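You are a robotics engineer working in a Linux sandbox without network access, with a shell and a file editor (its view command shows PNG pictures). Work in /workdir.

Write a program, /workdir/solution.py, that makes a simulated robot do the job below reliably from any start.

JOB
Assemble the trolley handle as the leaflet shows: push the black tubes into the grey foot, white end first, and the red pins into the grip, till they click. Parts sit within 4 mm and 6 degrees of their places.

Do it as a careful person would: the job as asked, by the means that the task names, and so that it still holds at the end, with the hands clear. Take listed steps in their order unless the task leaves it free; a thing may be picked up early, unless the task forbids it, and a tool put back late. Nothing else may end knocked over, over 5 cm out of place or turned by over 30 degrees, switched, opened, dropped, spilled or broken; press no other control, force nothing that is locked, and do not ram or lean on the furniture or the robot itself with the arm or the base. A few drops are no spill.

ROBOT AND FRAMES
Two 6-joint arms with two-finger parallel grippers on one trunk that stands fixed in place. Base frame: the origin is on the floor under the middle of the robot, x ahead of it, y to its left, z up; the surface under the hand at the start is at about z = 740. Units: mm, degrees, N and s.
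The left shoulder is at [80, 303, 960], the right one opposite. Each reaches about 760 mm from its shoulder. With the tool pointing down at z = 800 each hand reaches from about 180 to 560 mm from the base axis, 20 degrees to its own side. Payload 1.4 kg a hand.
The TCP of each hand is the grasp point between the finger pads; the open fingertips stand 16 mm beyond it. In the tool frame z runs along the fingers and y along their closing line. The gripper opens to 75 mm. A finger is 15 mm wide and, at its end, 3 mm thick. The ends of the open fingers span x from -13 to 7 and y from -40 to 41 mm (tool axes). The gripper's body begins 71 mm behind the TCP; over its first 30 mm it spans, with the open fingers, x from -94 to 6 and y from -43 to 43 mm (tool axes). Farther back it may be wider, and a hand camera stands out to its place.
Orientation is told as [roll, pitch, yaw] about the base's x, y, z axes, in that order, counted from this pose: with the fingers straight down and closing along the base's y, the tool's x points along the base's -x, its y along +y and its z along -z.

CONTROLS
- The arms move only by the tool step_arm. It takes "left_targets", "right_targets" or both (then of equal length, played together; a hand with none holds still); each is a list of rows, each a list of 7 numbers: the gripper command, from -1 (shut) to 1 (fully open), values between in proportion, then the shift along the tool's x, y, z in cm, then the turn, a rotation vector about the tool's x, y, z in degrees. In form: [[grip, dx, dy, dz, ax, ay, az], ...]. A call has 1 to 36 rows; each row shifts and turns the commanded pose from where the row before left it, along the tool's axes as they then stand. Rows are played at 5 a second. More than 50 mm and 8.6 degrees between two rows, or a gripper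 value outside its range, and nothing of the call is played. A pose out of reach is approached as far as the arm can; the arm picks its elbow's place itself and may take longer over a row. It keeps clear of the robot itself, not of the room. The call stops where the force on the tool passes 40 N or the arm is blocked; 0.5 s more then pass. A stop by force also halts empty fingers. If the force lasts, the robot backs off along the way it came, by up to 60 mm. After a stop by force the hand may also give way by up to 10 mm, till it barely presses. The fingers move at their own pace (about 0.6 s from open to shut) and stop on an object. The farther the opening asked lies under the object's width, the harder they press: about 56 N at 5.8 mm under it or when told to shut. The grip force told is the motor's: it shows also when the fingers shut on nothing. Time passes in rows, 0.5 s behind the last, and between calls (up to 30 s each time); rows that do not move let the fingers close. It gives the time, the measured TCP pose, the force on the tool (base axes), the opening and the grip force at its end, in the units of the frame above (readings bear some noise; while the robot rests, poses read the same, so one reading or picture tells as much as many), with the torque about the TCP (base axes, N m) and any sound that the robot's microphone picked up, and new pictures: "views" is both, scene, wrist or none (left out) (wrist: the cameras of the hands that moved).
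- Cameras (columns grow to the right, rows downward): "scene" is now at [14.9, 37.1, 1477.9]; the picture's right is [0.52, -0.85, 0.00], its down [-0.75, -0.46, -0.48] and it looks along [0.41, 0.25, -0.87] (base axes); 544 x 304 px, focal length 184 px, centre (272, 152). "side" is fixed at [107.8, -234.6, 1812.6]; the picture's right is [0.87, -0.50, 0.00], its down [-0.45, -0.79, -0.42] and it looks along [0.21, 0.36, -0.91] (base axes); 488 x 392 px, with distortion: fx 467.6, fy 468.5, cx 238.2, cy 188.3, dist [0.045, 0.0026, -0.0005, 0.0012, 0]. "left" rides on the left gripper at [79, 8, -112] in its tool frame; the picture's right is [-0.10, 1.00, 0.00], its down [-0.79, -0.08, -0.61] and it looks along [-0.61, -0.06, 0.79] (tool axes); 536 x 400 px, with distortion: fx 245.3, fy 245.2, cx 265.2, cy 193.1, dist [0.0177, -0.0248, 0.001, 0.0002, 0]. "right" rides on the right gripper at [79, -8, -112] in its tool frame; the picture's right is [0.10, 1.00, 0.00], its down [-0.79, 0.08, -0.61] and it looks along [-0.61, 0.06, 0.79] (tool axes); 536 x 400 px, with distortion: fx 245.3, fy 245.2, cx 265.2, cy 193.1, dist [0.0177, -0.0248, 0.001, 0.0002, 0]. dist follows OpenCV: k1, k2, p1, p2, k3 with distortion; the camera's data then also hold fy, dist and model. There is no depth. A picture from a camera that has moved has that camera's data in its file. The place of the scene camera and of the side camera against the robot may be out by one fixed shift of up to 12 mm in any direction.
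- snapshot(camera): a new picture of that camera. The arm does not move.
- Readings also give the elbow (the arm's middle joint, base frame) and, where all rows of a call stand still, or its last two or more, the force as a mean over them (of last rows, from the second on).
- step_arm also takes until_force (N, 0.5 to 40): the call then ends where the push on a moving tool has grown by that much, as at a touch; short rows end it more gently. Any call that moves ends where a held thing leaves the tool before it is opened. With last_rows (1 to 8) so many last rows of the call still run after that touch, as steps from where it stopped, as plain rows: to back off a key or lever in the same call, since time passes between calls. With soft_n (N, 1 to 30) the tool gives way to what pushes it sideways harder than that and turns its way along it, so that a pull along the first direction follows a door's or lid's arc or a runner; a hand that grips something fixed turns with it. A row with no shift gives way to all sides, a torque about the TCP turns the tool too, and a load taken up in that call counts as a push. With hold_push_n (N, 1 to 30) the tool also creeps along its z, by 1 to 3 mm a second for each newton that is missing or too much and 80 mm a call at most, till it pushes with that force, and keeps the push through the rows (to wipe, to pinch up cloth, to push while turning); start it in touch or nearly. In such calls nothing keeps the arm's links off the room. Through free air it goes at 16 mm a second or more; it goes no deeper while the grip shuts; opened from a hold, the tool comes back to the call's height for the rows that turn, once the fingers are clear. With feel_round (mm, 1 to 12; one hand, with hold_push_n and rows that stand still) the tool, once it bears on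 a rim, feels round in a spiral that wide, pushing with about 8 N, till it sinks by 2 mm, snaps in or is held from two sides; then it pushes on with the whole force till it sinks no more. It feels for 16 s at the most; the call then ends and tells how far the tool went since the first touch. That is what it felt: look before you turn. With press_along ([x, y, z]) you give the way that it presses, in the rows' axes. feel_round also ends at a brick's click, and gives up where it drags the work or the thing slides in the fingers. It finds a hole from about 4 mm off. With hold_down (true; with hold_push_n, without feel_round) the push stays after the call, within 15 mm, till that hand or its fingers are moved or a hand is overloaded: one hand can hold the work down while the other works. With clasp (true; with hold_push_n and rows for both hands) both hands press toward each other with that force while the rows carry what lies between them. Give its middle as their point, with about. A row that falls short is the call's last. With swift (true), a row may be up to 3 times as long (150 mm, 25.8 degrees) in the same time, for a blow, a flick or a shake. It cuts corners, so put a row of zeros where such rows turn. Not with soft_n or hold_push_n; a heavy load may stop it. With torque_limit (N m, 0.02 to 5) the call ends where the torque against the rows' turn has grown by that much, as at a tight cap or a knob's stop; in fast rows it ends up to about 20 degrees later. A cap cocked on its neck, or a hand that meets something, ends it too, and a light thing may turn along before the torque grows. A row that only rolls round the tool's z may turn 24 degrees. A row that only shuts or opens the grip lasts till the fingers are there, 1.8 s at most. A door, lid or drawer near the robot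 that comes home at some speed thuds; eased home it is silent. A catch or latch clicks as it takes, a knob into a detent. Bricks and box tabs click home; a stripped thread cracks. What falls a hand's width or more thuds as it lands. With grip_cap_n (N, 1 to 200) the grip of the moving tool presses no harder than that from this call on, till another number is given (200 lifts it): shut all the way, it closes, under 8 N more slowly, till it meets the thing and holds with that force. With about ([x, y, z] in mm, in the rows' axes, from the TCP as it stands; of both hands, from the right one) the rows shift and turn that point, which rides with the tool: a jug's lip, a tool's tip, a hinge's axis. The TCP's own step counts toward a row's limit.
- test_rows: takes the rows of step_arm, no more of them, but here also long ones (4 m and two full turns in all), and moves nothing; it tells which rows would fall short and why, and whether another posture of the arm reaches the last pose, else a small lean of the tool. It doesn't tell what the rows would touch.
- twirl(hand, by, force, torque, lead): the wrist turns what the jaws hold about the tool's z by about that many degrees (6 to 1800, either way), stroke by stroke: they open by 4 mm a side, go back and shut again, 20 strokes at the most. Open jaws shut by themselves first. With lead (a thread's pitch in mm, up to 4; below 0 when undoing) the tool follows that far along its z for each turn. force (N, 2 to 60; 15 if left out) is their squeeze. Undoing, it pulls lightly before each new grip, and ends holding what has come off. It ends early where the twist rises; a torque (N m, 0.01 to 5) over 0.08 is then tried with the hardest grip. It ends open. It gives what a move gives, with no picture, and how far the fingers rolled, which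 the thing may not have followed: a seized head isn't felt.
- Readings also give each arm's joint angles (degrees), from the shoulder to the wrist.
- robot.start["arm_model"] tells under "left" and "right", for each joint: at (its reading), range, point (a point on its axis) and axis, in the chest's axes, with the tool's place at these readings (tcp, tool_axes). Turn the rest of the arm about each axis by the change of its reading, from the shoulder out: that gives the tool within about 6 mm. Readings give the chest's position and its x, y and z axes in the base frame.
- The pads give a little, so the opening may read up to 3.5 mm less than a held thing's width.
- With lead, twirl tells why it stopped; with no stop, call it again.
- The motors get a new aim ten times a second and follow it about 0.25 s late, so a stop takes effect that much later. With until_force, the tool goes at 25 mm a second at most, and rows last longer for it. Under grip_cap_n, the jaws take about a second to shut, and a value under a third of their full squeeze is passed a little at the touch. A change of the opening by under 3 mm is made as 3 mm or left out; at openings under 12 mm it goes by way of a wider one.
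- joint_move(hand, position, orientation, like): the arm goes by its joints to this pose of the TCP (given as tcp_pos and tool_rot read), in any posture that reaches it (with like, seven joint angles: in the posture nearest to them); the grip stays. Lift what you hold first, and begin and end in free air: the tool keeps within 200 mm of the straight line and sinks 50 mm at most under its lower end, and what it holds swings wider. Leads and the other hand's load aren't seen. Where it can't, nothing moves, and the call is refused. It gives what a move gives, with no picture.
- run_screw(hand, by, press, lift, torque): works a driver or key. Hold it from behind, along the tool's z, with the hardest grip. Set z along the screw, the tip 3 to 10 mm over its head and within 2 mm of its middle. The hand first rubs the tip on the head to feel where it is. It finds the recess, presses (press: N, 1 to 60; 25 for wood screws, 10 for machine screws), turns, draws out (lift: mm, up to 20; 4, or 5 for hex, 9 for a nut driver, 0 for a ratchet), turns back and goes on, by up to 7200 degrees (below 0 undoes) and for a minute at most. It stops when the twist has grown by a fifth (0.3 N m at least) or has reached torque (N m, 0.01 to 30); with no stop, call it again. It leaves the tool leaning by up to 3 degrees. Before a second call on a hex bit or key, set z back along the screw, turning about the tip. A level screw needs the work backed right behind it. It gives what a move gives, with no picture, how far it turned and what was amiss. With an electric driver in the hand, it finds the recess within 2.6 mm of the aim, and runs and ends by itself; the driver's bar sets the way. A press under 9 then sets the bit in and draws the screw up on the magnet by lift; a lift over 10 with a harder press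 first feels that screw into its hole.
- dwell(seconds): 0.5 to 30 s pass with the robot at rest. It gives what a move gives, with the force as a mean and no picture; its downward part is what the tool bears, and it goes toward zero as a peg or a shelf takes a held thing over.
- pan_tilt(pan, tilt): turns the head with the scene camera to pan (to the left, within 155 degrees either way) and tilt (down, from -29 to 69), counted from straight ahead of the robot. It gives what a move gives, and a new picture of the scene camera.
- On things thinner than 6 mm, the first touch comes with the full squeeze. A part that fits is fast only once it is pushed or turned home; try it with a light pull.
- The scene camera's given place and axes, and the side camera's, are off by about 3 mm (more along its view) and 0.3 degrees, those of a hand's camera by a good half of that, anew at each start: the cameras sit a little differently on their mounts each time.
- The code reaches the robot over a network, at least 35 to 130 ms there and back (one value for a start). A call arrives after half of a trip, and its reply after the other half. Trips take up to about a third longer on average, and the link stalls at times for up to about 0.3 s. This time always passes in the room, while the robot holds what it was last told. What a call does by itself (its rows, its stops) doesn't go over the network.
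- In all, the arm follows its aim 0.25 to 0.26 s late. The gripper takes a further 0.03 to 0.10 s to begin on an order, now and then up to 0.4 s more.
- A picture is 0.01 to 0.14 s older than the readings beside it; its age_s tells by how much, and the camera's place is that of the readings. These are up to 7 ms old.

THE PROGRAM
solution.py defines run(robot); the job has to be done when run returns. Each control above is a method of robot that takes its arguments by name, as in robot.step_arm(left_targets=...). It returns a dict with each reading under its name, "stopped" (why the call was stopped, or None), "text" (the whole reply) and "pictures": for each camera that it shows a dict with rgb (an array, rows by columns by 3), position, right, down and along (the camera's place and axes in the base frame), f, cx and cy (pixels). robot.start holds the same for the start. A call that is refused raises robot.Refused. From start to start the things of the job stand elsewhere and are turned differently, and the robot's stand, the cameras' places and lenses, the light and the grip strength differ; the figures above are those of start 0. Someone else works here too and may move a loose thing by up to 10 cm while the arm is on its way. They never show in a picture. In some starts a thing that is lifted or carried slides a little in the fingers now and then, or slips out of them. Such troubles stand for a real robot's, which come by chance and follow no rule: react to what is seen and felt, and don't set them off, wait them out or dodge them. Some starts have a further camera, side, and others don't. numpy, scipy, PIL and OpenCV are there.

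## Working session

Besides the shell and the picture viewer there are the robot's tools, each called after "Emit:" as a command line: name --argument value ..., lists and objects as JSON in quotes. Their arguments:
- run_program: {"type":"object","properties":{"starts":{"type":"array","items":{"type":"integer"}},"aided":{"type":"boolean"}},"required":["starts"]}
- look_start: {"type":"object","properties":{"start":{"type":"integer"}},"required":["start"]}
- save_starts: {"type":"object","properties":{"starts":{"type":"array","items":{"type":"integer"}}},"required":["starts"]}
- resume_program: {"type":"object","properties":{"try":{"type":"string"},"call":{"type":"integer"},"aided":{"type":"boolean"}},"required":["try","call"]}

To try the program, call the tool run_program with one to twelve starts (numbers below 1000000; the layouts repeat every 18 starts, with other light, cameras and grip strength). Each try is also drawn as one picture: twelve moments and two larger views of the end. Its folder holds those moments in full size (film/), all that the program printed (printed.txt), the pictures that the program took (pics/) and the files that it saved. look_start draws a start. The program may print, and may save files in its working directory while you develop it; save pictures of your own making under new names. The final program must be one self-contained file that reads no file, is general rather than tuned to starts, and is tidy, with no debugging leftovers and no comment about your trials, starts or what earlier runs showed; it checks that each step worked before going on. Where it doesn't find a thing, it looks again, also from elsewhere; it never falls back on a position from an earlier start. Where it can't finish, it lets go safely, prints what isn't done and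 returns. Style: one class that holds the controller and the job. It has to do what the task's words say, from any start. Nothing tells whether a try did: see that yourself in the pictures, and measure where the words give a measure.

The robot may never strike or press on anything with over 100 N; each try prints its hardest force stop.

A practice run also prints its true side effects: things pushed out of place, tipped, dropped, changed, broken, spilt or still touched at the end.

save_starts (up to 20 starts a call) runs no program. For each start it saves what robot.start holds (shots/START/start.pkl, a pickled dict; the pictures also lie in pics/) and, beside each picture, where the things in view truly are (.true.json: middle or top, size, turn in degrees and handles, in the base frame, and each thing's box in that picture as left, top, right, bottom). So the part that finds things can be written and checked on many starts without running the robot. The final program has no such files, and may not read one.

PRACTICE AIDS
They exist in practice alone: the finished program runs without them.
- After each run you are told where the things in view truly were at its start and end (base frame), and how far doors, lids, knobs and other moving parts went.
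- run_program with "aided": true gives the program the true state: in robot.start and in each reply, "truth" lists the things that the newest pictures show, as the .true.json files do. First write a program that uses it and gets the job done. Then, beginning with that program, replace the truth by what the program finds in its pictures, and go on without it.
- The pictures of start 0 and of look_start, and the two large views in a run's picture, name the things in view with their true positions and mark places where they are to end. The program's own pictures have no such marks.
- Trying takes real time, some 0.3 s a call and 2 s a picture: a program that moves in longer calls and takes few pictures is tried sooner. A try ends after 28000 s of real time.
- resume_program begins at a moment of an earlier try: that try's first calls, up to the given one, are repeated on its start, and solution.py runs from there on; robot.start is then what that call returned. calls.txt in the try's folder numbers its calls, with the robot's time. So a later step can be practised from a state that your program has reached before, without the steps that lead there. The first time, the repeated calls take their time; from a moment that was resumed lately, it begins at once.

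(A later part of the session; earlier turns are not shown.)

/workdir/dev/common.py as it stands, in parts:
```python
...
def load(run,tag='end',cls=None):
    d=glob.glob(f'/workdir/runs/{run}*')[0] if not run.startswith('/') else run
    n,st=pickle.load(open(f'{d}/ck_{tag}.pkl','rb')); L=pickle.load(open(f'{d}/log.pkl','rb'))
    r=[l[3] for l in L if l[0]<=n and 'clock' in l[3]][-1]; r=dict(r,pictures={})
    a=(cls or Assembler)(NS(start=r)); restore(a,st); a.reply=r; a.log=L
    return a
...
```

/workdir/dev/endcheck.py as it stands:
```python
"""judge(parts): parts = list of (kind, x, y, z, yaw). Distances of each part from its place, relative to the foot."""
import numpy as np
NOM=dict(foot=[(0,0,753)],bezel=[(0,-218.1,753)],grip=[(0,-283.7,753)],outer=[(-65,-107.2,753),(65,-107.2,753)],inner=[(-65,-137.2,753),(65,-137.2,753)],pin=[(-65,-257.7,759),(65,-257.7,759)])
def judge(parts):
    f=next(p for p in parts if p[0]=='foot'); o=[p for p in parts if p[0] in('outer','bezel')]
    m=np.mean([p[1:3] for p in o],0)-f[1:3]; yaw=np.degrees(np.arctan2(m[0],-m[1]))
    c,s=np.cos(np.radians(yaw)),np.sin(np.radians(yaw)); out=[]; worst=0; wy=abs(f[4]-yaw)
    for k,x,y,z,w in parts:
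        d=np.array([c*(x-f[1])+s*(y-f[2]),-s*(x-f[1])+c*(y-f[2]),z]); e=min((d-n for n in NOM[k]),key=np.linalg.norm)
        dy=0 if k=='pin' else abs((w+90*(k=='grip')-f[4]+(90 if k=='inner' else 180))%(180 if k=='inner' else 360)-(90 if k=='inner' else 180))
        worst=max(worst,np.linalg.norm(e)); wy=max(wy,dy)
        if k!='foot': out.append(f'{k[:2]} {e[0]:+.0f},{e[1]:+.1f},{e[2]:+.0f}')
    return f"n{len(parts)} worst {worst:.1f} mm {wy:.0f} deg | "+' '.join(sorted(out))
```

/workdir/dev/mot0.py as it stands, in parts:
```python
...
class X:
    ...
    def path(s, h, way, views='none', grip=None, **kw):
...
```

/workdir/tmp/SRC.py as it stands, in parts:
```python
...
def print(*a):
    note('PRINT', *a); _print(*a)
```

Emit:
run_program --starts '[200,201,202,203,204,205,206,207,208,209,210,211]' --aided false

```text
start 200: the program ran to its end; ended at 1242 s after 769 calls; force stops 0; side effects: none; picture: runs/047_start200/film.png
truly, at the start (base frame, mm): handle foot middle [543.0, 220.0, 753.0], turned 22.0 degrees; guide bezel middle [651.0, 332.0, 753.0], turned 16.0 degrees; inner tube middle [343.0, -202.0, 747.0], turned 4.0 degrees; inner tube middle [511.0, -90.0, 747.0], turned -2.0 degrees; hand grip middle [594.0, -425.0, 753.0], turned 122.0 degrees; outer tube middle [320.0, 194.0, 749.0], turned -2.0 degrees; outer tube middle [409.0, 244.0, 749.0], turned 2.0 degrees; lock pin middle [571.0, -194.0, 748.0], turned -114.0 degrees; lock pin middle [452.0, -325.0, 748.0], turned 159.0 degrees; pin block middle [378.0, -415.0, 750.0], turned -90.0 degrees
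truly, at the end (base frame, mm): handle foot middle [462.0, 266.0, 753.0], turned -3.0 degrees; guide bezel middle [452.0, 47.0, 753.0], turned -3.0 degrees; inner tube middle [391.0, 131.0, 753.0], turned -3.0 degrees; inner tube middle [521.0, 126.0, 753.0], turned -2.0 degrees; hand grip middle [450.0, -17.0, 753.0], turned -93.0 degrees; outer tube middle [392.0, 162.0, 753.0], turned -3.0 degrees; outer tube middle [522.0, 156.0, 753.0], turned -3.0 degrees; lock pin middle [516.0, 5.0, 759.0], turned -48.0 degrees; lock pin middle [386.0, 11.0, 760.0], turned 135.0 degrees; pin block middle [378.0, -415.0, 750.0], turned -90.0 degrees
Trouble: stopped in row 7 (left hand): the held thing left the tool; the commanded pose is now the measured one
The handle is assembled.

start 201: the program ran to its end; ended at 1205 s after 733 calls; force stops 0; side effects: none; picture: runs/047_start201/film.png
truly, at the start (base frame, mm): handle foot middle [507.0, 272.0, 753.0], turned 3.0 degrees; guide bezel middle [515.0, 407.0, 753.0], turned -31.0 degrees; inner tube middle [300.0, -167.0, 747.0], turned 6.0 degrees; inner tube middle [480.0, -142.0, 747.0], turned -14.0 degrees; hand grip middle [687.0, -431.0, 753.0], turned 56.0 degrees; outer tube middle [280.0, 231.0, 749.0], turned -6.0 degrees; outer tube middle [344.0, 164.0, 749.0], turned -2.0 degrees; lock pin middle [481.0, -322.0, 748.0], turned -113.0 degrees; lock pin middle [613.0, -303.0, 748.0], turned 116.0 degrees; pin block middle [328.0, -365.0, 750.0], turned -90.0 degrees
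truly, at the end (base frame, mm): handle foot middle [480.0, 227.0, 753.0], turned -5.0 degrees; guide bezel middle [462.0, 9.0, 753.0], turned -5.0 degrees; inner tube middle [404.0, 96.0, 753.0], turned -5.0 degrees; inner tube middle [533.0, 85.0, 753.0], turned -5.0 degrees; hand grip middle [456.0, -55.0, 753.0], turned -95.0 degrees; outer tube middle [536.0, 114.0, 753.0], turned -5.0 degrees; outer tube middle [406.0, 126.0, 753.0], turned -5.0 degrees; lock pin middle [393.0, -24.0, 759.0], turned -100.0 degrees; lock pin middle [523.0, -35.0, 760.0], turned -97.0 degrees; pin block middle [328.0, -365.0, 750.0], turned -90.0 degrees
Trouble: stopped in row 6 (right hand): the held thing left the tool; the commanded pose is now the measured one
Trouble: stopped in row 6 (right hand): the held thing left the tool; the commanded pose is now the measured one
The handle is assembled.

start 202: the program ran to its end; ended at 1232 s after 799 calls; force stops 0; side effects: none; picture: runs/047_start202/film.png
truly, at the start (base frame, mm): handle foot middle [569.0, 263.0, 753.0], turned 0.0 degrees; guide bezel middle [467.0, 373.0, 753.0], turned 35.0 degrees; inner tube middle [311.0, -28.0, 747.0], turned 2.0 degrees; inner tube middle [474.0, -84.0, 747.0], turned -3.0 degrees; hand grip middle [586.0, -345.0, 753.0], turned -1.0 degrees; outer tube middle [323.0, 251.0, 749.0], turned 6.0 degrees; outer tube middle [405.0, 180.0, 749.0], turned -8.0 degrees; lock pin middle [451.0, -367.0, 748.0], turned -13.0 degrees; lock pin middle [599.0, -72.0, 748.0], turned -10.0 degrees; pin block middle [378.0, -315.0, 750.0], turned -90.0 degrees
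truly, at the end (base frame, mm): handle foot middle [420.0, 278.0, 753.0], turned 6.0 degrees; guide bezel middle [442.0, 59.0, 753.0], turned 6.0 degrees; inner tube middle [369.0, 135.0, 753.0], turned 6.0 degrees; inner tube middle [499.0, 147.0, 753.0], turned 6.0 degrees; hand grip middle [449.0, -5.0, 753.0], turned -84.0 degrees; outer tube middle [366.0, 165.0, 753.0], turned 6.0 degrees; outer tube middle [495.0, 177.0, 753.0], turned 6.0 degrees; lock pin middle [381.0, 14.0, 759.0], turned 168.0 degrees; lock pin middle [511.0, 27.0, 759.0], turned -135.0 degrees; pin block middle [378.0, -315.0, 750.0], turned -90.0 degrees
The handle is assembled.

start 203: the program ran to its end; ended at 1957 s after 4321 calls; force stops 0; side effects: none; picture: runs/047_start203/film.png
truly, at the start (base frame, mm): handle foot middle [463.0, 338.0, 753.0], turned 18.0 degrees; guide bezel middle [390.0, 504.0, 753.0], turned 17.0 degrees; inner tube middle [242.0, -12.0, 747.0], turned 9.0 degrees; inner tube middle [359.0, -69.0, 747.0], turned 10.0 degrees; hand grip middle [443.0, -338.0, 753.0], turned 66.0 degrees; outer tube middle [242.0, 363.0, 749.0], turned 5.0 degrees; outer tube middle [324.0, 217.0, 749.0], turned -2.0 degrees; lock pin middle [476.0, -121.0, 748.0], turned 160.0 degrees; lock pin middle [377.0, 107.0, 748.0], turned -169.0 degrees; pin block middle [278.0, -265.0, 750.0], turned -90.0 degrees
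truly, at the end (base frame, mm): handle foot middle [462.0, 222.0, 753.0], turned 1.0 degrees; guide bezel middle [464.0, 3.0, 753.0], turned 1.0 degrees; inner tube middle [529.0, 86.0, 753.0], turned 0.0 degrees; inner tube middle [399.0, 84.0, 753.0], turned 0.0 degrees; hand grip middle [465.0, -61.0, 753.0], turned -89.0 degrees; outer tube middle [528.0, 116.0, 753.0], turned 1.0 degrees; outer tube middle [398.0, 114.0, 753.0], turned 1.0 degrees; lock pin middle [530.0, -35.0, 760.0], turned -99.0 degrees; lock pin middle [400.0, -36.0, 760.0], turned 134.0 degrees; pin block middle [278.0, -265.0, 750.0], turned -90.0 degrees
Trouble: the pin 2 has moved
Trouble: cannot get the pin 2 into the right hand
Trouble: cannot get the pin 2 into the right hand
The handle is assembled.

start 204: the program ran to its end; ended at 1121 s after 681 calls; force stops 0; side effects: none; picture: runs/047_start204/film.png
truly, at the start (base frame, mm): handle foot middle [555.0, 182.0, 753.0], turned -3.0 degrees; guide bezel middle [596.0, 364.0, 753.0], turned -12.0 degrees; inner tube middle [344.0, -136.0, 747.0], turned 2.0 degrees; inner tube middle [403.0, -100.0, 747.0], turned -5.0 degrees; hand grip middle [533.0, -121.0, 753.0], turned 138.0 degrees; outer tube middle [331.0, 193.0, 749.0], turned -1.0 degrees; outer tube middle [387.0, 228.0, 749.0], turned 6.0 degrees; lock pin middle [481.0, -277.0, 748.0], turned -103.0 degrees; lock pin middle [341.0, -335.0, 748.0], turned 11.0 degrees; pin block middle [378.0, -415.0, 750.0], turned -90.0 degrees
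truly, at the end (base frame, mm): handle foot middle [483.0, 209.0, 753.0], turned 0.0 degrees; guide bezel middle [481.0, -9.0, 753.0], turned 0.0 degrees; inner tube middle [417.0, 71.0, 753.0], turned -1.0 degrees; inner tube middle [547.0, 71.0, 753.0], turned 0.0 degrees; hand grip middle [481.0, -75.0, 753.0], turned -90.0 degrees; outer tube middle [417.0, 102.0, 753.0], turned 0.0 degrees; outer tube middle [547.0, 101.0, 753.0], turned 0.0 degrees; lock pin middle [546.0, -49.0, 760.0], turned -103.0 degrees; lock pin middle [416.0, -49.0, 760.0], turned 134.0 degrees; pin block middle [378.0, -415.0, 750.0], turned -90.0 degrees
The handle is assembled.

start 205: the program ran to its end; ended at 1249 s after 862 calls; force stops 0; side effects: none; picture: runs/047_start205/film.png
truly, at the start (base frame, mm): handle foot middle [381.0, 380.0, 753.0], turned 36.0 degrees; guide bezel middle [419.0, 513.0, 753.0], turned -26.0 degrees; inner tube middle [182.0, -19.0, 747.0], turned 10.0 degrees; inner tube middle [250.0, -33.0, 747.0], turned -3.0 degrees; hand grip middle [372.0, 79.0, 753.0], turned -71.0 degrees; outer tube middle [196.0, 387.0, 749.0], turned -1.0 degrees; outer tube middle [252.0, 335.0, 749.0], turned 4.0 degrees; lock pin middle [498.0, -96.0, 748.0], turned 102.0 degrees; lock pin middle [498.0, 63.0, 748.0], turned 4.0 degrees; pin block middle [228.0, -265.0, 750.0], turned -90.0 degrees; leaflet middle [679.0, 178.0, 873.0], turned -90.0 degrees
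truly, at the end (base frame, mm): handle foot middle [421.0, 322.0, 753.0], turned -9.0 degrees; guide bezel middle [387.0, 106.0, 753.0], turned -9.0 degrees; inner tube middle [464.0, 177.0, 753.0], turned -9.0 degrees; inner tube middle [336.0, 197.0, 753.0], turned -9.0 degrees; hand grip middle [377.0, 43.0, 753.0], turned -99.0 degrees; outer tube middle [469.0, 206.0, 753.0], turned -9.0 degrees; outer tube middle [340.0, 226.0, 753.0], turned -9.0 degrees; lock pin middle [445.0, 58.0, 759.0], turned -54.0 degrees; lock pin middle [316.0, 78.0, 759.0], turned -73.0 degrees; pin block middle [228.0, -265.0, 750.0], turned -90.0 degrees
The handle is assembled.

start 206: the program ran to its end; ended at 1180 s after 809 calls; force stops 0; side effects: none; picture: runs/047_start206/film.png
truly, at the start (base frame, mm): handle foot middle [500.0, 203.0, 753.0], turned 32.0 degrees; guide bezel middle [606.0, 382.0, 753.0], turned 13.0 degrees; inner tube middle [290.0, -64.0, 747.0], turned 12.0 degrees; inner tube middle [382.0, -191.0, 747.0], turned 0.0 degrees; hand grip middle [502.0, -282.0, 753.0], turned 133.0 degrees; outer tube middle [278.0, 215.0, 749.0], turned -4.0 degrees; outer tube middle [361.0, 193.0, 749.0], turned 0.0 degrees; lock pin middle [271.0, -433.0, 748.0], turned -8.0 degrees; lock pin middle [502.0, -115.0, 748.0], turned -35.0 degrees; pin block middle [328.0, -365.0, 750.0], turned -90.0 degrees
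truly, at the end (base frame, mm): handle foot middle [454.0, 278.0, 753.0], turned 2.0 degrees; guide bezel middle [462.0, 59.0, 753.0], turned 2.0 degrees; inner tube middle [394.0, 139.0, 753.0], turned 2.0 degrees; inner tube middle [524.0, 143.0, 753.0], turned 2.0 degrees; hand grip middle [464.0, -5.0, 753.0], turned -88.0 degrees; outer tube middle [393.0, 169.0, 753.0], turned 2.0 degrees; outer tube middle [522.0, 173.0, 753.0], turned 2.0 degrees; lock pin middle [399.0, 19.0, 760.0], turned -137.0 degrees; lock pin middle [529.0, 22.0, 759.0], turned -104.0 degrees; pin block middle [328.0, -365.0, 750.0], turned -90.0 degrees
The handle is assembled.

start 207: the program ran to its end; ended at 1195 s after 735 calls; force stops 1, the hardest at 40 N; side effects: none; picture: runs/047_start207/film.png
truly, at the start (base frame, mm): handle foot middle [593.0, 332.0, 753.0], turned 38.0 degrees; guide bezel middle [473.0, 443.0, 753.0], turned -1.0 degrees; inner tube middle [345.0, -126.0, 747.0], turned 3.0 degrees; inner tube middle [425.0, -87.0, 747.0], turned -10.0 degrees; hand grip middle [612.0, -419.0, 753.0], turned 121.0 degrees; outer tube middle [326.0, 248.0, 749.0], turned -7.0 degrees; outer tube middle [453.0, 272.0, 749.0], turned 7.0 degrees; lock pin middle [620.0, -133.0, 748.0], turned -75.0 degrees; lock pin middle [497.0, -97.0, 748.0], turned -121.0 degrees; pin block middle [378.0, -315.0, 750.0], turned -90.0 degrees
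truly, at the end (base frame, mm): handle foot middle [468.0, 264.0, 753.0], turned -5.0 degrees; guide bezel middle [450.0, 46.0, 753.0], turned -5.0 degrees; inner tube middle [392.0, 133.0, 753.0], turned -5.0 degrees; inner tube middle [521.0, 122.0, 753.0], turned -5.0 degrees; hand grip middle [444.0, -18.0, 753.0], turned -95.0 degrees; outer tube middle [394.0, 162.0, 753.0], turned -5.0 degrees; outer tube middle [524.0, 152.0, 753.0], turned -5.0 degrees; lock pin middle [511.0, 2.0, 759.0], turned -81.0 degrees; lock pin middle [381.0, 13.0, 759.0], turned -26.0 degrees; pin block middle [378.0, -315.0, 750.0], turned -90.0 degrees
Trouble: stopped in row 1 (right hand): the force on the tool passed its limit at 40 N (the readings are from after the stop); the commanded pose is now the measured one
The handle is assembled.

start 208: the program ran to its end; ended at 1410 s after 1016 calls; force stops 0; side effects: none; picture: runs/047_start208/film.png
truly, at the start (base frame, mm): handle foot middle [379.0, 319.0, 753.0], turned 10.0 degrees; guide bezel middle [391.0, 522.0, 753.0], turned 19.0 degrees; inner tube middle [304.0, 19.0, 747.0], turned -5.0 degrees; inner tube middle [176.0, -14.0, 747.0], turned 2.0 degrees; hand grip middle [437.0, -21.0, 753.0], turned 20.0 degrees; outer tube middle [183.0, 254.0, 749.0], turned -9.0 degrees; outer tube middle [255.0, 330.0, 749.0], turned 3.0 degrees; lock pin middle [459.0, -223.0, 748.0], turned -142.0 degrees; lock pin middle [233.0, -139.0, 748.0], turned -55.0 degrees; pin block middle [228.0, -265.0, 750.0], turned -90.0 degrees; leaflet middle [657.0, 147.0, 873.0], turned -79.0 degrees
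truly, at the end (base frame, mm): handle foot middle [383.0, 334.0, 753.0], turned 6.0 degrees; guide bezel middle [405.0, 117.0, 753.0], turned 6.0 degrees; inner tube middle [332.0, 191.0, 753.0], turned 6.0 degrees; inner tube middle [462.0, 204.0, 753.0], turned 6.0 degrees; hand grip middle [412.0, 52.0, 753.0], turned -84.0 degrees; outer tube middle [458.0, 234.0, 753.0], turned 6.0 degrees; outer tube middle [329.0, 221.0, 753.0], turned 6.0 degrees; lock pin middle [474.0, 84.0, 759.0], turned -92.0 degrees; lock pin middle [344.0, 71.0, 760.0], turned -33.0 degrees; pin block middle [228.0, -265.0, 750.0], turned -90.0 degrees
Trouble: the pin 1 is not where it was
The handle is assembled.

start 209: the program ran to its end; ended at 1121 s after 687 calls; force stops 0; side effects: none; picture: runs/047_start209/film.png
truly, at the start (base frame, mm): handle foot middle [480.0, 286.0, 753.0], turned -21.0 degrees; guide bezel middle [498.0, 415.0, 753.0], turned -8.0 degrees; inner tube middle [284.0, -107.0, 747.0], turned -2.0 degrees; inner tube middle [441.0, -185.0, 747.0], turned 5.0 degrees; hand grip middle [585.0, -374.0, 753.0], turned 165.0 degrees; outer tube middle [290.0, 286.0, 749.0], turned -3.0 degrees; outer tube middle [357.0, 157.0, 749.0], turned 3.0 degrees; lock pin middle [498.0, -172.0, 748.0], turned -130.0 degrees; lock pin middle [559.0, -87.0, 748.0], turned -68.0 degrees; pin block middle [328.0, -365.0, 750.0], turned -90.0 degrees
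truly, at the end (base frame, mm): handle foot middle [441.0, 280.0, 753.0], turned 2.0 degrees; guide bezel middle [448.0, 63.0, 753.0], turned 2.0 degrees; inner tube middle [380.0, 141.0, 753.0], turned 2.0 degrees; inner tube middle [510.0, 144.0, 753.0], turned 2.0 degrees; hand grip middle [449.0, -3.0, 753.0], turned -89.0 degrees; outer tube middle [379.0, 171.0, 753.0], turned 2.0 degrees; outer tube middle [509.0, 175.0, 753.0], turned 2.0 degrees; lock pin middle [384.0, 20.0, 760.0], turned -51.0 degrees; lock pin middle [514.0, 24.0, 760.0], turned -56.0 degrees; pin block middle [328.0, -365.0, 750.0], turned -90.0 degrees
The handle is assembled.

start 210: the program ran to its end; ended at 1455 s after 941 calls; force stops 0; side effects: none; picture: runs/047_start210/film.png
truly, at the start (base frame, mm): handle foot middle [475.0, 341.0, 753.0], turned -6.0 degrees; guide bezel middle [573.0, 470.0, 753.0], turned -15.0 degrees; inner tube middle [298.0, -54.0, 747.0], turned 5.0 degrees; inner tube middle [444.0, -158.0, 747.0], turned -3.0 degrees; hand grip middle [608.0, -330.0, 753.0], turned 163.0 degrees; outer tube middle [310.0, 319.0, 749.0], turned -1.0 degrees; outer tube middle [446.0, 169.0, 749.0], turned -29.0 degrees; lock pin middle [306.0, -382.0, 748.0], turned 142.0 degrees; lock pin middle [545.0, -159.0, 748.0], turned 100.0 degrees; pin block middle [328.0, -315.0, 750.0], turned -90.0 degrees; leaflet middle [689.0, 46.0, 873.0], turned -94.0 degrees
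truly, at the end (base frame, mm): handle foot middle [451.0, 274.0, 753.0], turned -7.0 degrees; guide bezel middle [425.0, 56.0, 753.0], turned -7.0 degrees; inner tube middle [370.0, 145.0, 753.0], turned -7.0 degrees; inner tube middle [499.0, 130.0, 753.0], turned -7.0 degrees; hand grip middle [418.0, -7.0, 753.0], turned -97.0 degrees; outer tube middle [373.0, 175.0, 753.0], turned -7.0 degrees; outer tube middle [502.0, 160.0, 753.0], turned -7.0 degrees; lock pin middle [356.0, 26.0, 759.0], turned -84.0 degrees; lock pin middle [485.0, 10.0, 760.0], turned -65.0 degrees; pin block middle [328.0, -315.0, 750.0], turned -90.0 degrees
Trouble: the foot is not where it was
Trouble: the pin 1 does not find its way in
The handle is assembled.

start 211: the program ran to its end; ended at 1303 s after 804 calls; force stops 1, the hardest at 40 N; side effects: none; picture: runs/047_start211/film.png
truly, at the start (base frame, mm): handle foot middle [510.0, 347.0, 753.0], turned 33.0 degrees; guide bezel middle [508.0, 532.0, 753.0], turned -24.0 degrees; inner tube middle [284.0, -30.0, 747.0], turned 3.0 degrees; inner tube middle [351.0, -61.0, 747.0], turned -9.0 degrees; hand grip middle [547.0, -85.0, 753.0], turned -79.0 degrees; outer tube middle [277.0, 335.0, 749.0], turned -1.0 degrees; outer tube middle [356.0, 329.0, 749.0], turned -15.0 degrees; lock pin middle [443.0, 8.0, 748.0], turned 64.0 degrees; lock pin middle [450.0, -252.0, 748.0], turned 175.0 degrees; pin block middle [328.0, -265.0, 750.0], turned -90.0 degrees
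truly, at the end (base frame, mm): handle foot middle [430.0, 301.0, 753.0], turned 1.0 degrees; guide bezel middle [433.0, 82.0, 753.0], turned 1.0 degrees; inner tube middle [367.0, 163.0, 753.0], turned 1.0 degrees; inner tube middle [496.0, 165.0, 753.0], turned 1.0 degrees; hand grip middle [434.0, 18.0, 753.0], turned -89.0 degrees; outer tube middle [366.0, 193.0, 753.0], turned 1.0 degrees; outer tube middle [496.0, 195.0, 753.0], turned 1.0 degrees; lock pin middle [368.0, 43.0, 759.0], turned 158.0 degrees; lock pin middle [498.0, 45.0, 759.0], turned -27.0 degrees; pin block middle [328.0, -265.0, 750.0], turned -90.0 degrees
Trouble: no way to take the pin 2
Trouble: stopped in row 6 (right hand): the force on the tool passed its limit at 40 N (the readings are from after the stop); the commanded pose is now the measured one
The handle is assembled.
```

```bash
cd /workdir && md5sum solution.py && cat > tmp/e047.py <<'E'
import sys; sys.path.insert(0,'/workdir/dev')
from endcheck import *
K=['foot','bezel','inner','inner','grip','outer','outer','pin','pin']
D={
200:"462 266 753 -3;452 47 753 -3;391 131 753 -3;521 126 753 -2;450 -17 753 -93;392 162 753 -3;522 156 753 -3;516 5 759 0;386 11 760 0",
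201:"480 227 753 -5;462 9 753 -5;404 96 753 -5;533 85 753 -5;456 -55 753 -95;536 114 753 -5;406 126 753 -5;393 -24 759 0;523 -35 760 0",
202:"420 278 753 6;442 59 753 6;369 135 753 6;499 147 753 6;449 -5 753 -84;366 165 753 6;495 177 753 6;381 14 759 0;511 27 759 0",
203:"462 222 753 1;464 3 753 1;529 86 753 0;399 84 753 0;465 -61 753 -89;528 116 753 1;398 114 753 1;530 -35 760 0;400 -36 760 0",
204:"483 209 753 0;481 -9 753 0;417 71 753 -1;547 71 753 0;481 -75 753 -90;417 102 753 0;547 101 753 0;546 -49 760 0;416 -49 760 0",
205:"421 322 753 -9;387 106 753 -9;464 177 753 -9;336 197 753 -9;377 43 753 -99;469 206 753 -9;340 226 753 -9;445 58 759 0;316 78 759 0",
206:"454 278 753 2;462 59 753 2;394 139 753 2;524 143 753 2;464 -5 753 -88;393 169 753 2;522 173 753 2;399 19 760 0;529 22 759 0",
207:"468 264 753 -5;450 46 753 -5;392 133 753 -5;521 122 753 -5;444 -18 753 -95;394 162 753 -5;524 152 753 -5;511 2 759 0;381 13 759 0",
208:"383 334 753 6;405 117 753 6;332 191 753 6;462 204 753 6;412 52 753 -84;458 234 753 6;329 221 753 6;474 84 759 0;344 71 760 0",
209:"441 280 753 2;448 63 753 2;380 141 753 2;510 144 753 2;449 -3 753 -89;379 171 753 2;509 175 753 2;384 20 760 0;514 24 760 0",
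210:"451 274 753 -7;425 56 753 -7;370 145 753 -7;499 130 753 -7;418 -7 753 -97;373 175 753 -7;502 160 753 -7;356 26 759 0;485 10 760 0",
211:"430 301 753 1;433 82 753 1;367 163 753 1;496 165 753 1;434 18 753 -89;366 193 753 1;496 195 753 1;368 43 759 0;498 45 759 0"}
for s,t in D.items(): print(s,judge([(k,*map(float,p.split())) for k,p in zip(K,t.split(';'))]))
E
python3 tmp/e047.py; python3 - <<'E'
import cv2,numpy as np,glob
ims=[]
for s in range(200,212):
    im=cv2.imread(sorted(glob.glob(f'/workdir/runs/047_start{s}/film/*.png'))[-1]); h,w=im.shape[:2]
    im=cv2.resize(im,(544,304)); cv2.putText(im,str(s),(5,25),0,0.8,(0,0,255),2); ims.append(im)
cv2.imwrite('/workdir/tmp/o.png',np.vstack([np.hstack(ims[i:i+3]) for i in range(0,12,3)]))
E
awk '{print $4}' runs/047_start203/calls.txt | sort | uniq -c; awk '$4=="test_rows"{c++; if(!s)s=$1" "$2; next} {if(c>40)print s,c; c=0; s=""}' runs/047_start203/calls.txt | head -40
```

```text
cf5118f6b2b1eee747d84d69750becc5  solution.py
200 n9 worst 1.4 mm 1 deg | be +0,-1.1,+0 gr +1,+0.4,+0 in +0,+0.1,+0 in +0,-0.9,+0 ou +0,+0.1,+0 ou -0,+0.1,+0 pi +1,-0.5,+0 pi +1,-0.5,+1
201 n9 worst 1.1 mm 0 deg | be +0,-0.6,+0 gr -0,+0.7,+0 in +0,+0.3,+0 in -0,+0.1,+0 ou +0,-0.8,+0 ou -0,+0.4,+0 pi -0,+0.2,+1 pi -1,+0.3,+0
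202 n9 worst 2.0 mm 0 deg | be +0,-2.0,+0 gr +1,-0.8,+0 in +0,-0.1,+0 in +1,-1.0,+0 ou +0,+0.1,+0 ou -0,-0.7,+0 pi +0,-1.2,+0 pi +1,-1.1,+0
203 n9 worst 1.2 mm 1 deg | be -0,-0.9,+0 gr +0,+0.7,+0 in +1,+0.6,+0 in +1,-0.2,+0 ou +0,+0.6,+0 ou +0,-0.2,+0 pi +1,+0.1,+1 pi +1,+0.3,+1
204 n9 worst 1.4 mm 1 deg | be +0,+0.1,+0 gr +1,-0.3,+0 in +0,-0.2,+0 in +0,-1.4,+0 ou -0,-0.2,+0 ou -0,-0.4,+0 pi +0,+0.3,+1 pi +0,-0.9,+1
205 n9 worst 1.3 mm 0 deg | be -0,-0.6,+0 gr -0,+1.3,+0 in +0,+0.6,+0 in -0,+0.6,+0 ou +0,+0.0,+0 ou -0,-0.2,+0 pi -0,+0.6,+0 pi -1,+0.4,+0
206 n9 worst 1.6 mm 0 deg | be +0,-1.0,+0 gr +0,+0.5,+0 in +0,+0.4,+0 in +0,-0.1,+0 ou +0,+0.4,+0 ou -1,-0.1,+0 pi +1,+0.8,+1 pi +1,-0.7,+0
207 n9 worst 0.9 mm 0 deg | be +0,-0.6,+0 gr -0,+0.7,+0 in +0,+0.3,+0 in -0,+0.1,+0 ou +0,+0.2,+0 ou -0,-0.6,+0 pi -0,+0.2,+0 pi -1,+0.3,+0
208 n9 worst 1.0 mm 0 deg | be +0,-0.0,+0 gr +1,+0.2,+0 in +0,-0.0,+0 in +1,-0.0,+0 ou +0,+0.1,+0 ou -0,+0.2,+0 pi +0,-0.1,+1 pi +1,-0.1,+0
209 n9 worst 1.1 mm 1 deg | be +0,+1.0,+0 gr -1,+0.6,+0 in -0,+0.1,+0 in -0,-0.8,+0 ou -0,+0.1,+0 ou -0,+0.2,+0 pi +0,-0.4,+1 pi +0,-0.5,+1
210 n9 worst 1.7 mm 0 deg | be +1,-1.4,+0 gr +2,+0.8,+0 in +0,+0.1,+0 in +0,-0.7,+0 ou -0,+0.3,+0 ou -0,-0.6,+0 pi +1,-0.0,+0 pi +1,-0.2,+1
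211 n9 worst 1.0 mm 0 deg | be +0,-0.9,+0 gr +1,+0.7,+0 in +0,-0.1,+0 in -1,+0.4,+0 ou -0,+0.4,+0 ou -0,-0.1,+0 pi +0,+0.4,+0 pi +0,+0.9,+0
      3 pan_tilt
    976 step_arm
   3342 test_rows
759 1101.0 188
981 1150.8 362
1397 1211.0 308
1731 1268.9 287
2084 1401.9 46
2132 1409.7 295
2452 1462.0 68
2521 1468.8 273
2819 1519.7 46
2866 1525.2 313
3203 1577.5 50
3254 1583.0 323
3614 1641.5 321
3969 1702.9 195
```

View /workdir/tmp/o.png

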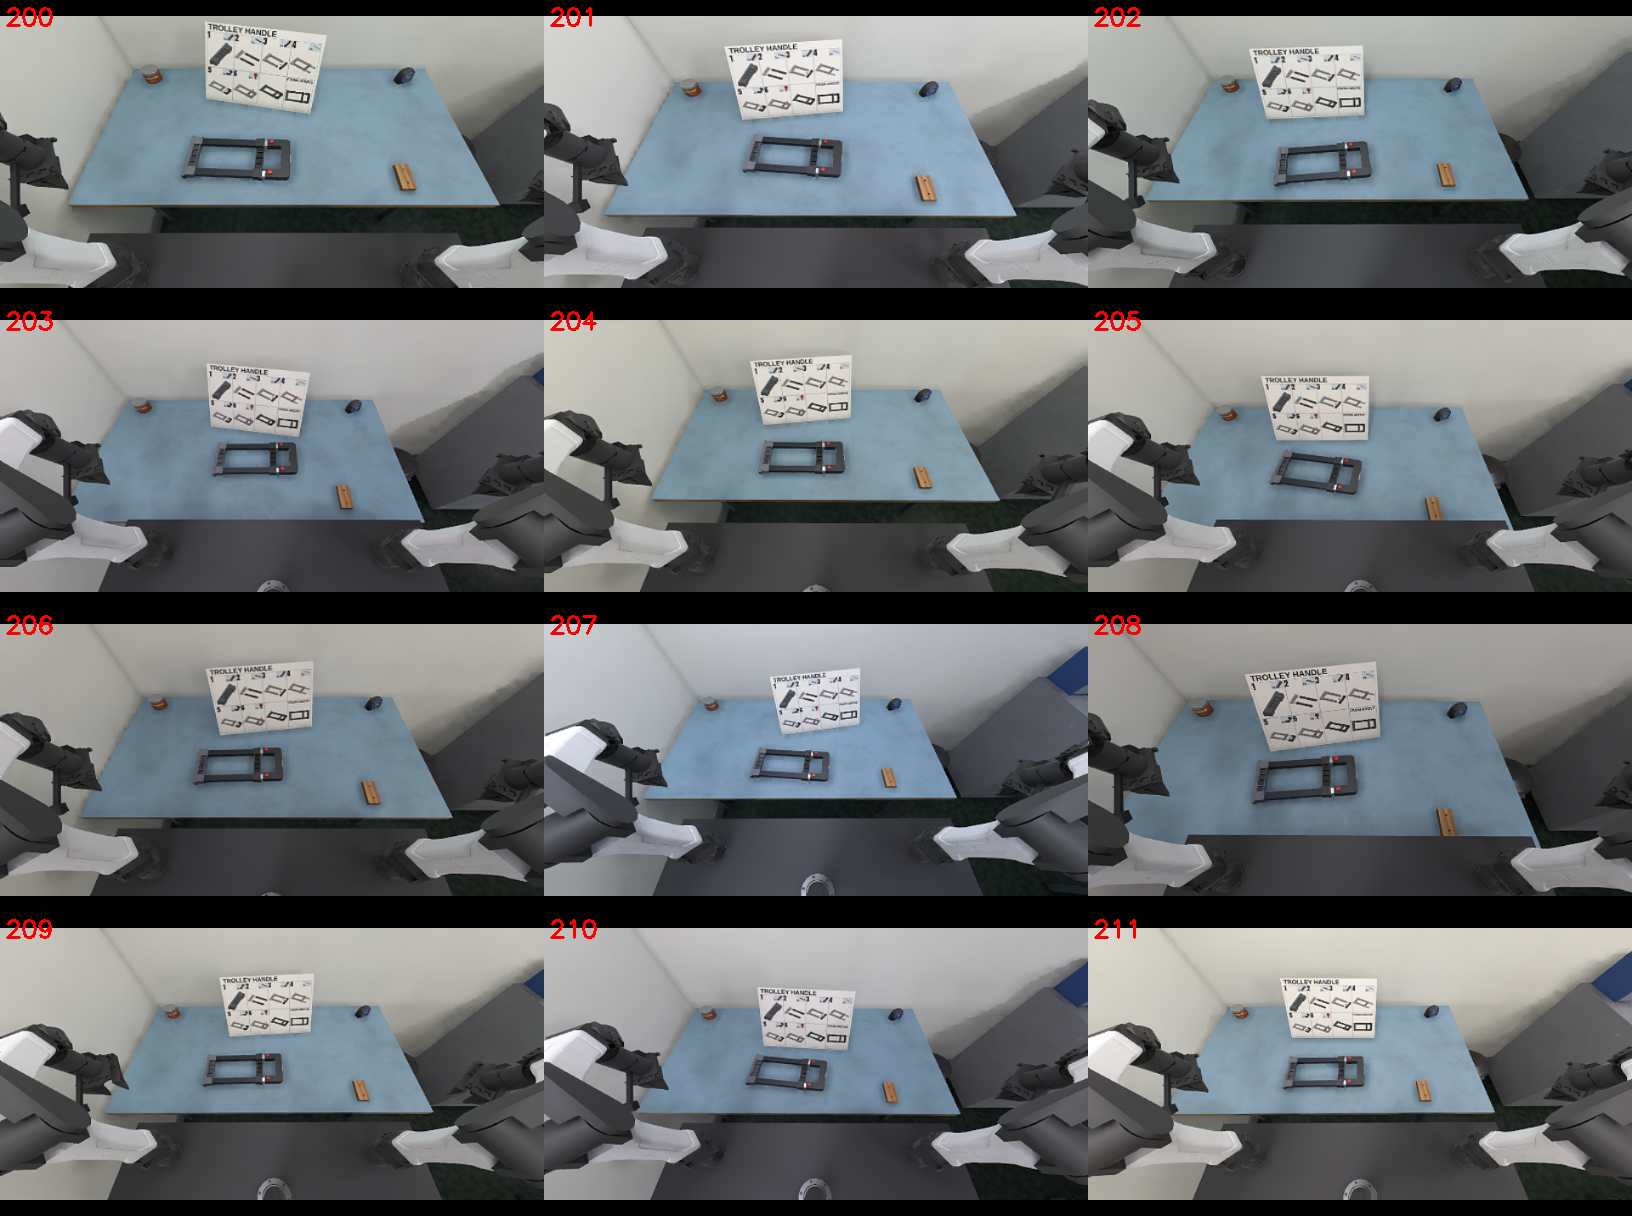

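```bash
cd /workdir && awk '$1>690{k=$4; if(k!=p){if(p)printf "%s x%d | ", p, c; printf "[%d %ds] ", $1,$2; c=0}; c++; p=k}' runs/047_start203/calls.txt | sed 's/step_arm/S/g; s/test_rows/T/g' | fold -w 220 | head -24; ls runs/047_start203/pics | grep png | sort -n | awk -F_ '$1>700' | tr '\n' ' '; ls runs/047_start203/film
```

```text
[691 1055s] S x1 | [692 1055s] T x10 | [702 1059s] S x2 | [704 1060s] T x22 | [726 1065s] S x9 | [735 1075s] T x1 | [736 1081s] S x9 | [745 1092s] T x13 | [758 1100s] S x1 | [759 1101s] T x188 | [947 1118s] S x12 | [959 
1132s] T x1 | [960 1134s] S x10 | [970 1147s] T x10 | [980 1150s] S x1 | [981 1150s] T x362 | [1343 1178s] S x12 | [1355 1191s] T x1 | [1356 1193s] S x9 | [1365 1205s] T x31 | [1396 1210s] S x1 | [1397 1211s] T x308 | [1
705 1235s] S x15 | [1720 1253s] T x1 | [1721 1255s] S x10 | [1731 1268s] T x287 | [2018 1292s] S x12 | [2030 1306s] T x1 | [2031 1308s] S x10 | [2041 1322s] T x1 | [2042 1324s] S x2 | [2044 1327s] T x1 | [2045 1330s] S x
2 | [2047 1332s] T x1 | [2048 1334s] S x2 | [2050 1335s] T x1 | [2051 1340s] S x2 | [2053 1342s] T x1 | [2054 1347s] S x1 | [2055 1348s] pan_tilt x1 | [2056 1349s] T x1 | [2057 1354s] S x2 | [2059 1357s] T x1 | [2060 136
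2s] S x1 | [2061 1362s] T x1 | [2062 1364s] S x2 | [2064 1366s] T x1 | [2065 1369s] S x2 | [2067 1371s] T x1 | [2068 1373s] S x2 | [2070 1375s] T x1 | [2071 1378s] S x1 | [2072 1378s] T x1 | [2073 1383s] S x2 | [2075 138
5s] T x1 | [2076 1388s] S x2 | [2078 1390s] T x1 | [2079 1395s] S x1 | [2080 1395s] T x1 | [2081 1399s] S x3 | [2084 1401s] T x46 | [2130 1408s] S x2 | [2132 1409s] T x295 | [2427 1432s] S x13 | [2440 1446s] T x1 | [2441
 1448s] S x11 | [2452 1462s] T x68 | [2520 1468s] S x1 | [2521 1468s] T x273 | [2794 1490s] S x13 | [2807 1504s] T x1 | [2808 1506s] S x11 | [2819 1519s] T x46 | [2865 1525s] S x1 | [2866 1525s] T x313 | [3179 1548s] S x
12 | [3191 1562s] T x1 | [3192 1564s] S x11 | [3203 1577s] T x50 | [3253 1582s] S x1 | [3254 1583s] T x323 | [3577 1608s] S x13 | [3590 1623s] T x1 | [3591 1625s] S x10 | [3601 1637s] T x12 | [3613 1641s] S x1 | [3614 16
41s] T x321 | [3935 1667s] S x12 | [3947 1681s] T x1 | [3948 1683s] S x9 | [3957 1695s] T x1 | [3958 1697s] S x3 | [3961 1700s] T x7 | [3968 1702s] S x1 | [3969 1702s] T x195 | [4164 1719s] S x12 | [4176 1733s] T x1 | [4
177 1735s] S x8 | [4185 1746s] T x1 | [4186 1749s] S x1 | [4187 1749s] T x3 | [4190 1756s] S x8 | [4198 1766s] T x1 | [4199 1774s] S x4 | [4203 1779s] T x1 | [4204 1786s] S x76 | [4280 1891s] T x1 | [4281 1898s] S x2 | [
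4283 1900s] T x1 | [4284 1903s] S x24 | [4308 1936s] T x1 | [4309 1939s] S x2 | [4311 1941s] T x1 | [4312 1943s] S x2 | [4314 1944s] T x1 | [4315 1946s] S x2 | [4317 1948s] T x1 | [4318 1950s] S x2 | [4320 1951s] T x1 | 
[4321 1956s] 703_left.png 703_right.png 713_right.png 715_right.png 717_right.png 727_right.png 730_right.png 740_left.png 743_left.png 746_scene.png 749_left.png 786_left.png 788_left.png 793_left.png 796_left.png 802_left.png 1008_left.png 1010_left.png 1018_left.png 1021_left.png 1028_left.png 1405_left.png 1407_left.png 1415_left.png 1418_left.png 1424_left.png 1768_left.png 1772_left.png 1781_left.png 1784_left.png 1791_left.png 2082_left.png 2084_left.png 2092_left.png 2095_left.png 2102_left.png 2106_left.png 2109_left.png 2115_right.png 2118_scene.png 2121_right.png 2126_left.png 2129_left.png 2132_left.png 2137_right.png 2140_right.png 2145_left.png 2492_left.png 2495_left.png 2503_left.png 2506_left.png 2514_left.png 2859_left.png 2862_left.png 2871_left.png 2874_left.png 2882_left.png 3245_left.png 3247_left.png 3255_left.png 3258_left.png 3267_left.png 3644_left.png 3647_left.png 3655_left.png 3658_left.png 3665_left.png 4003_left.png 4005_left.png 4013_left.png 4016_left.png 4022_left.png 4026_left.png 4232_left.png 4234_left.png 4242_left.png 4245_left.png 4251_left.png 4259_right.png 4261_right.png 4265_right.png 4268_right.png 4274_left.png 4275_left.png 4275_right.png 4278_left.png 4278_right.png 4281_left.png 4281_right.png 4283_left.png 4283_right.png 4286_left.png 4286_right.png 4292_left.png 4292_right.png 4298_left.png 4298_right.png 4301_left.png 4301_right.png 4303_left.png 4303_right.png 4308_left.png 4308_right.png 4312_left.png 4312_right.png 4314_left.png 4314_right.png 4320_left.png 4320_right.png 4326_left.png 4326_right.png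 4328_left.png 4328_right.png 4331_left.png 4331_right.png 4333_left.png 4333_right.png 4336_left.png 4336_right.png 4340_left.png 4340_right.png 4342_left.png 4342_right.png 4344_left.png 4344_right.png 4354_right.png 4358_right.png 4360_right.png 4364_right.png 4367_right.png 4372_right.png 4380_right.png 4383_right.png 4386_right.png 4389_right.png 00_0s.png
01_47s.png
02_118s.png
03_186s.png
04_288s.png
05_551s.png
06_681s.png
07_935s.png
08_1105s.png
09_1348s.png
10_1838s.png
11_1957s.png
```

```bash
cd /workdir && python3 - <<'E'
import cv2,numpy as np,json
d='/workdir/runs/047_start203/pics/'
fs=['727_right','730_right','743_left','746_scene','749_left','786_left','802_left','1028_left','1424_left','2118_scene','3267_left','4251_left']
ims=[]
for f in fs:
    im=cv2.imread(d+f+'.png'); j=json.load(open(d+f+'.json'))
    if 'scene' not in f: im=im[::-1,::-1].copy()
    im=cv2.resize(im,(440,328)); cv2.putText(im,f+' '+str(np.round(j['position']).astype(int).tolist()),(5,18),0,0.55,(0,0,255),2); ims.append(im)
cv2.imwrite('/workdir/tmp/o.png',np.vstack([np.hstack(ims[i:i+4]) for i in range(0,12,4)]))
E
```

```text
(no output)
```

View /workdir/tmp/o.png

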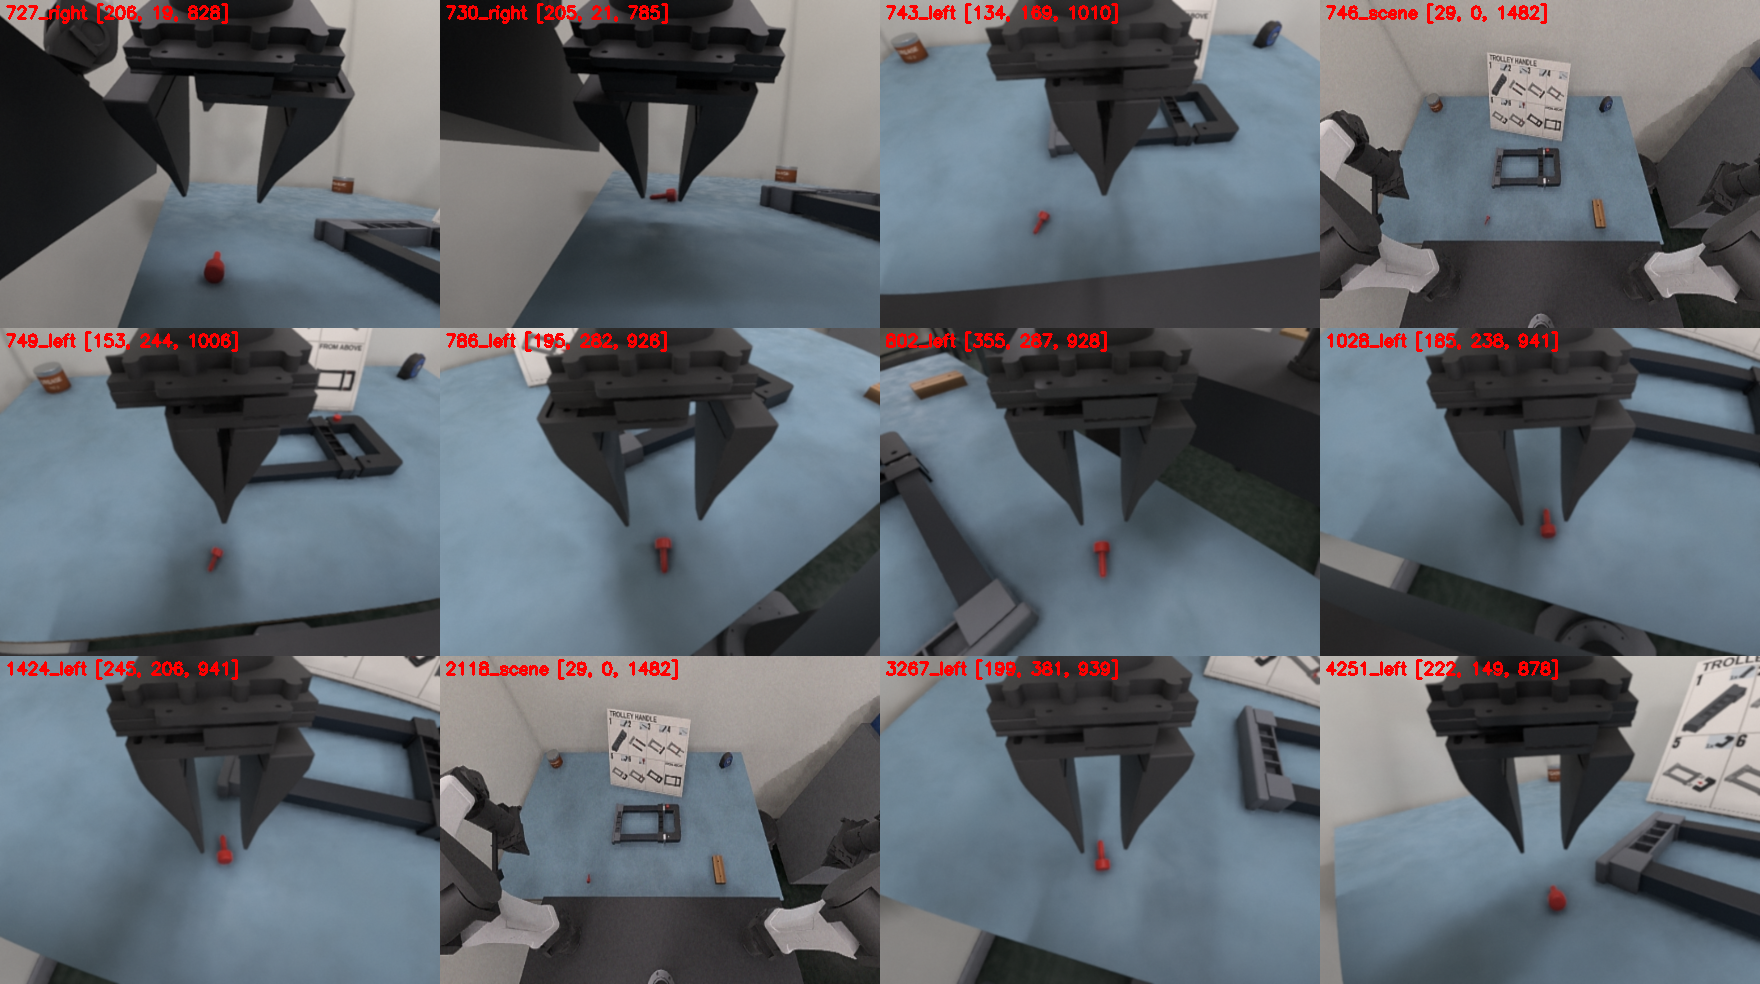

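```bash
cd /workdir && cat dev/mock.py; cat dev/plan_map.py
```

```text
exec(open('/workdir/dev/common.py').read())
CAPX=pickle.load(open('/workdir/tmp/caps.pkl','rb'))
def body_clear(hand,T,w):
    F=joint_frames(hand,inverse(hand,T)); x=CAPX; out=[]
    for j,k,f in ((0,2,0),(1,3,0),(2,6,0),(3,6,1),(3,6,-1),(5,6,0),(6,6,0)):
        v=x[4+7*j:11+7*j]; p=(v[:3]+np.linspace(0,1,7)[:,None]*(v[3:6]-v[:3]))*(1,f or SIDE[hand],1)+(0,f*w/2,0)
        p=apply(F[k],p); d=np.maximum(np.array([-300,-x[1],x[2]])-p,p-x[[0,1,3]])
        out.append((np.linalg.norm(np.maximum(d,0),axis=-1)+np.minimum(d.max(-1),0)).min()-v[6])
    return min(out)
class Mock(Assembler):
    """kinematic stand-in: commands are reached at once, everything is seen."""
    def boot(s):
        s.robot=NS(n=0); s.tests=0
        for h in HANDS:
            if not hasattr(s.frames[h],'burden'): s.frames[h].burden=None
        return s
    def follow(s,ways,pushes=None):
        s.robot.n+=1
        for h,p in ways.items():
            arm=s.frames[h]; sp=s.spare(h,np.array(p)).min()
            if sp<-3: note('!! spare',h,sp.round(1))
            c=min(body_clear(h,forward(h,q),arm.width) for q in s.commands(h,p)[0])
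            if c<-3: note('!! body',h,c.round(1))
            arm.q=arm.aim=s.joints_for(h,p[-1],np.zeros(6))[0]; arm.load=own_weight(h,joint_frames(h,arm.q)); arm.errors[12:]=0; s.pose_arm(h); s.command[h]=forward(h,arm.q)
            arm.width=(s.grip[h]+1)*37.5 if s.grip[h]>-1 else arm.width
    def settle(s,*a,**k): pass
    def set_jaws(s,h,w):
        s.grip[h]=w/37.5-1; s.frames[h].width=w if w>0 else getattr(s,'next_width',0); s.next_width=0
    def close_on(s,h,n,hold):
        s.next_width=hold.width; super().close_on(h,n,hold)
    def look(s,h,first=()):
        s.robot.n+=1; s.reply['clock']+=1
        for n in s.known(): s.frames[n].seen=s.reply['clock']
        return NS(clock=s.reply['clock'])
    def note_mat(s,v): pass
    def watch(s,n): pass
    def search(s,names):
        for n in names: s.frames[n].seen=s.reply['clock']+1
    def press(s,T,line,stroke,force,skew=(0,0)):
        super().press(T,line,stroke,force,skew); s.snapped=force>12
    def push_home(s,n,x): s.shove(n,x,0,4)
    def drag(s,n):
        T=s.pose(n); ok=super().drag(n)
        if ok: s.frames[n].T=shift(*s.pose(n)[:3,3]-T[:3,3])@s.frames[n].T; note('dragged',n,T[:3,3],s.pose(n)[:3,3])
        return ok
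    def allowed(s,h,poses):
        s.tests+=1; w=s.frames[h].width
        return all(body_clear(h,forward(h,q),w)>-3 for q in s.commands(h,poses)[0]) and s.spare(h,np.array(poses)).min()>-5
def plan_map(a,extra=(),sc=0.7,out='/workdir/tmp/v.png'):
    W,H=int(1700*sc),int(1100*sc); im=np.full((H,W,3),255,np.uint8)
    def px(p): p=np.asarray(p); return np.c_[(850-p[:,1])*sc,(1050-p[:,0])*sc].astype(np.int32)
    def poly(p,c,t=-1):
        h=cv2.convexHull(px(p)); cv2.fillConvexPoly(im,h,c) if t<0 else cv2.polylines(im,[h],True,c,t)
    poly(outline_of(cv2.findNonZero(a.table)),(240,220,190))
    for w in a.walls: poly(w,(120,120,120),2)
    for f in a.fixtures: poly(f,(150,200,150))
    poly(BASE_PLATE,(0,0,0),1)
    for n in a.known():
        for s in a.frames[n].shape.bulk.solids: poly(apply(a.pose(n),s),(0,0,200) if 'pin' in n else (70,70,70))
    for e in extra: poly(e,(0,140,255),1)
    for h in HANDS:
        c=tuple(px([arm_base(h)[:2,3]])[0].tolist()); cv2.circle(im,c,4,(255,0,0),-1); cv2.circle(im,c,int(600*sc),(255,150,150),1)
    cv2.imwrite(out,im)
```

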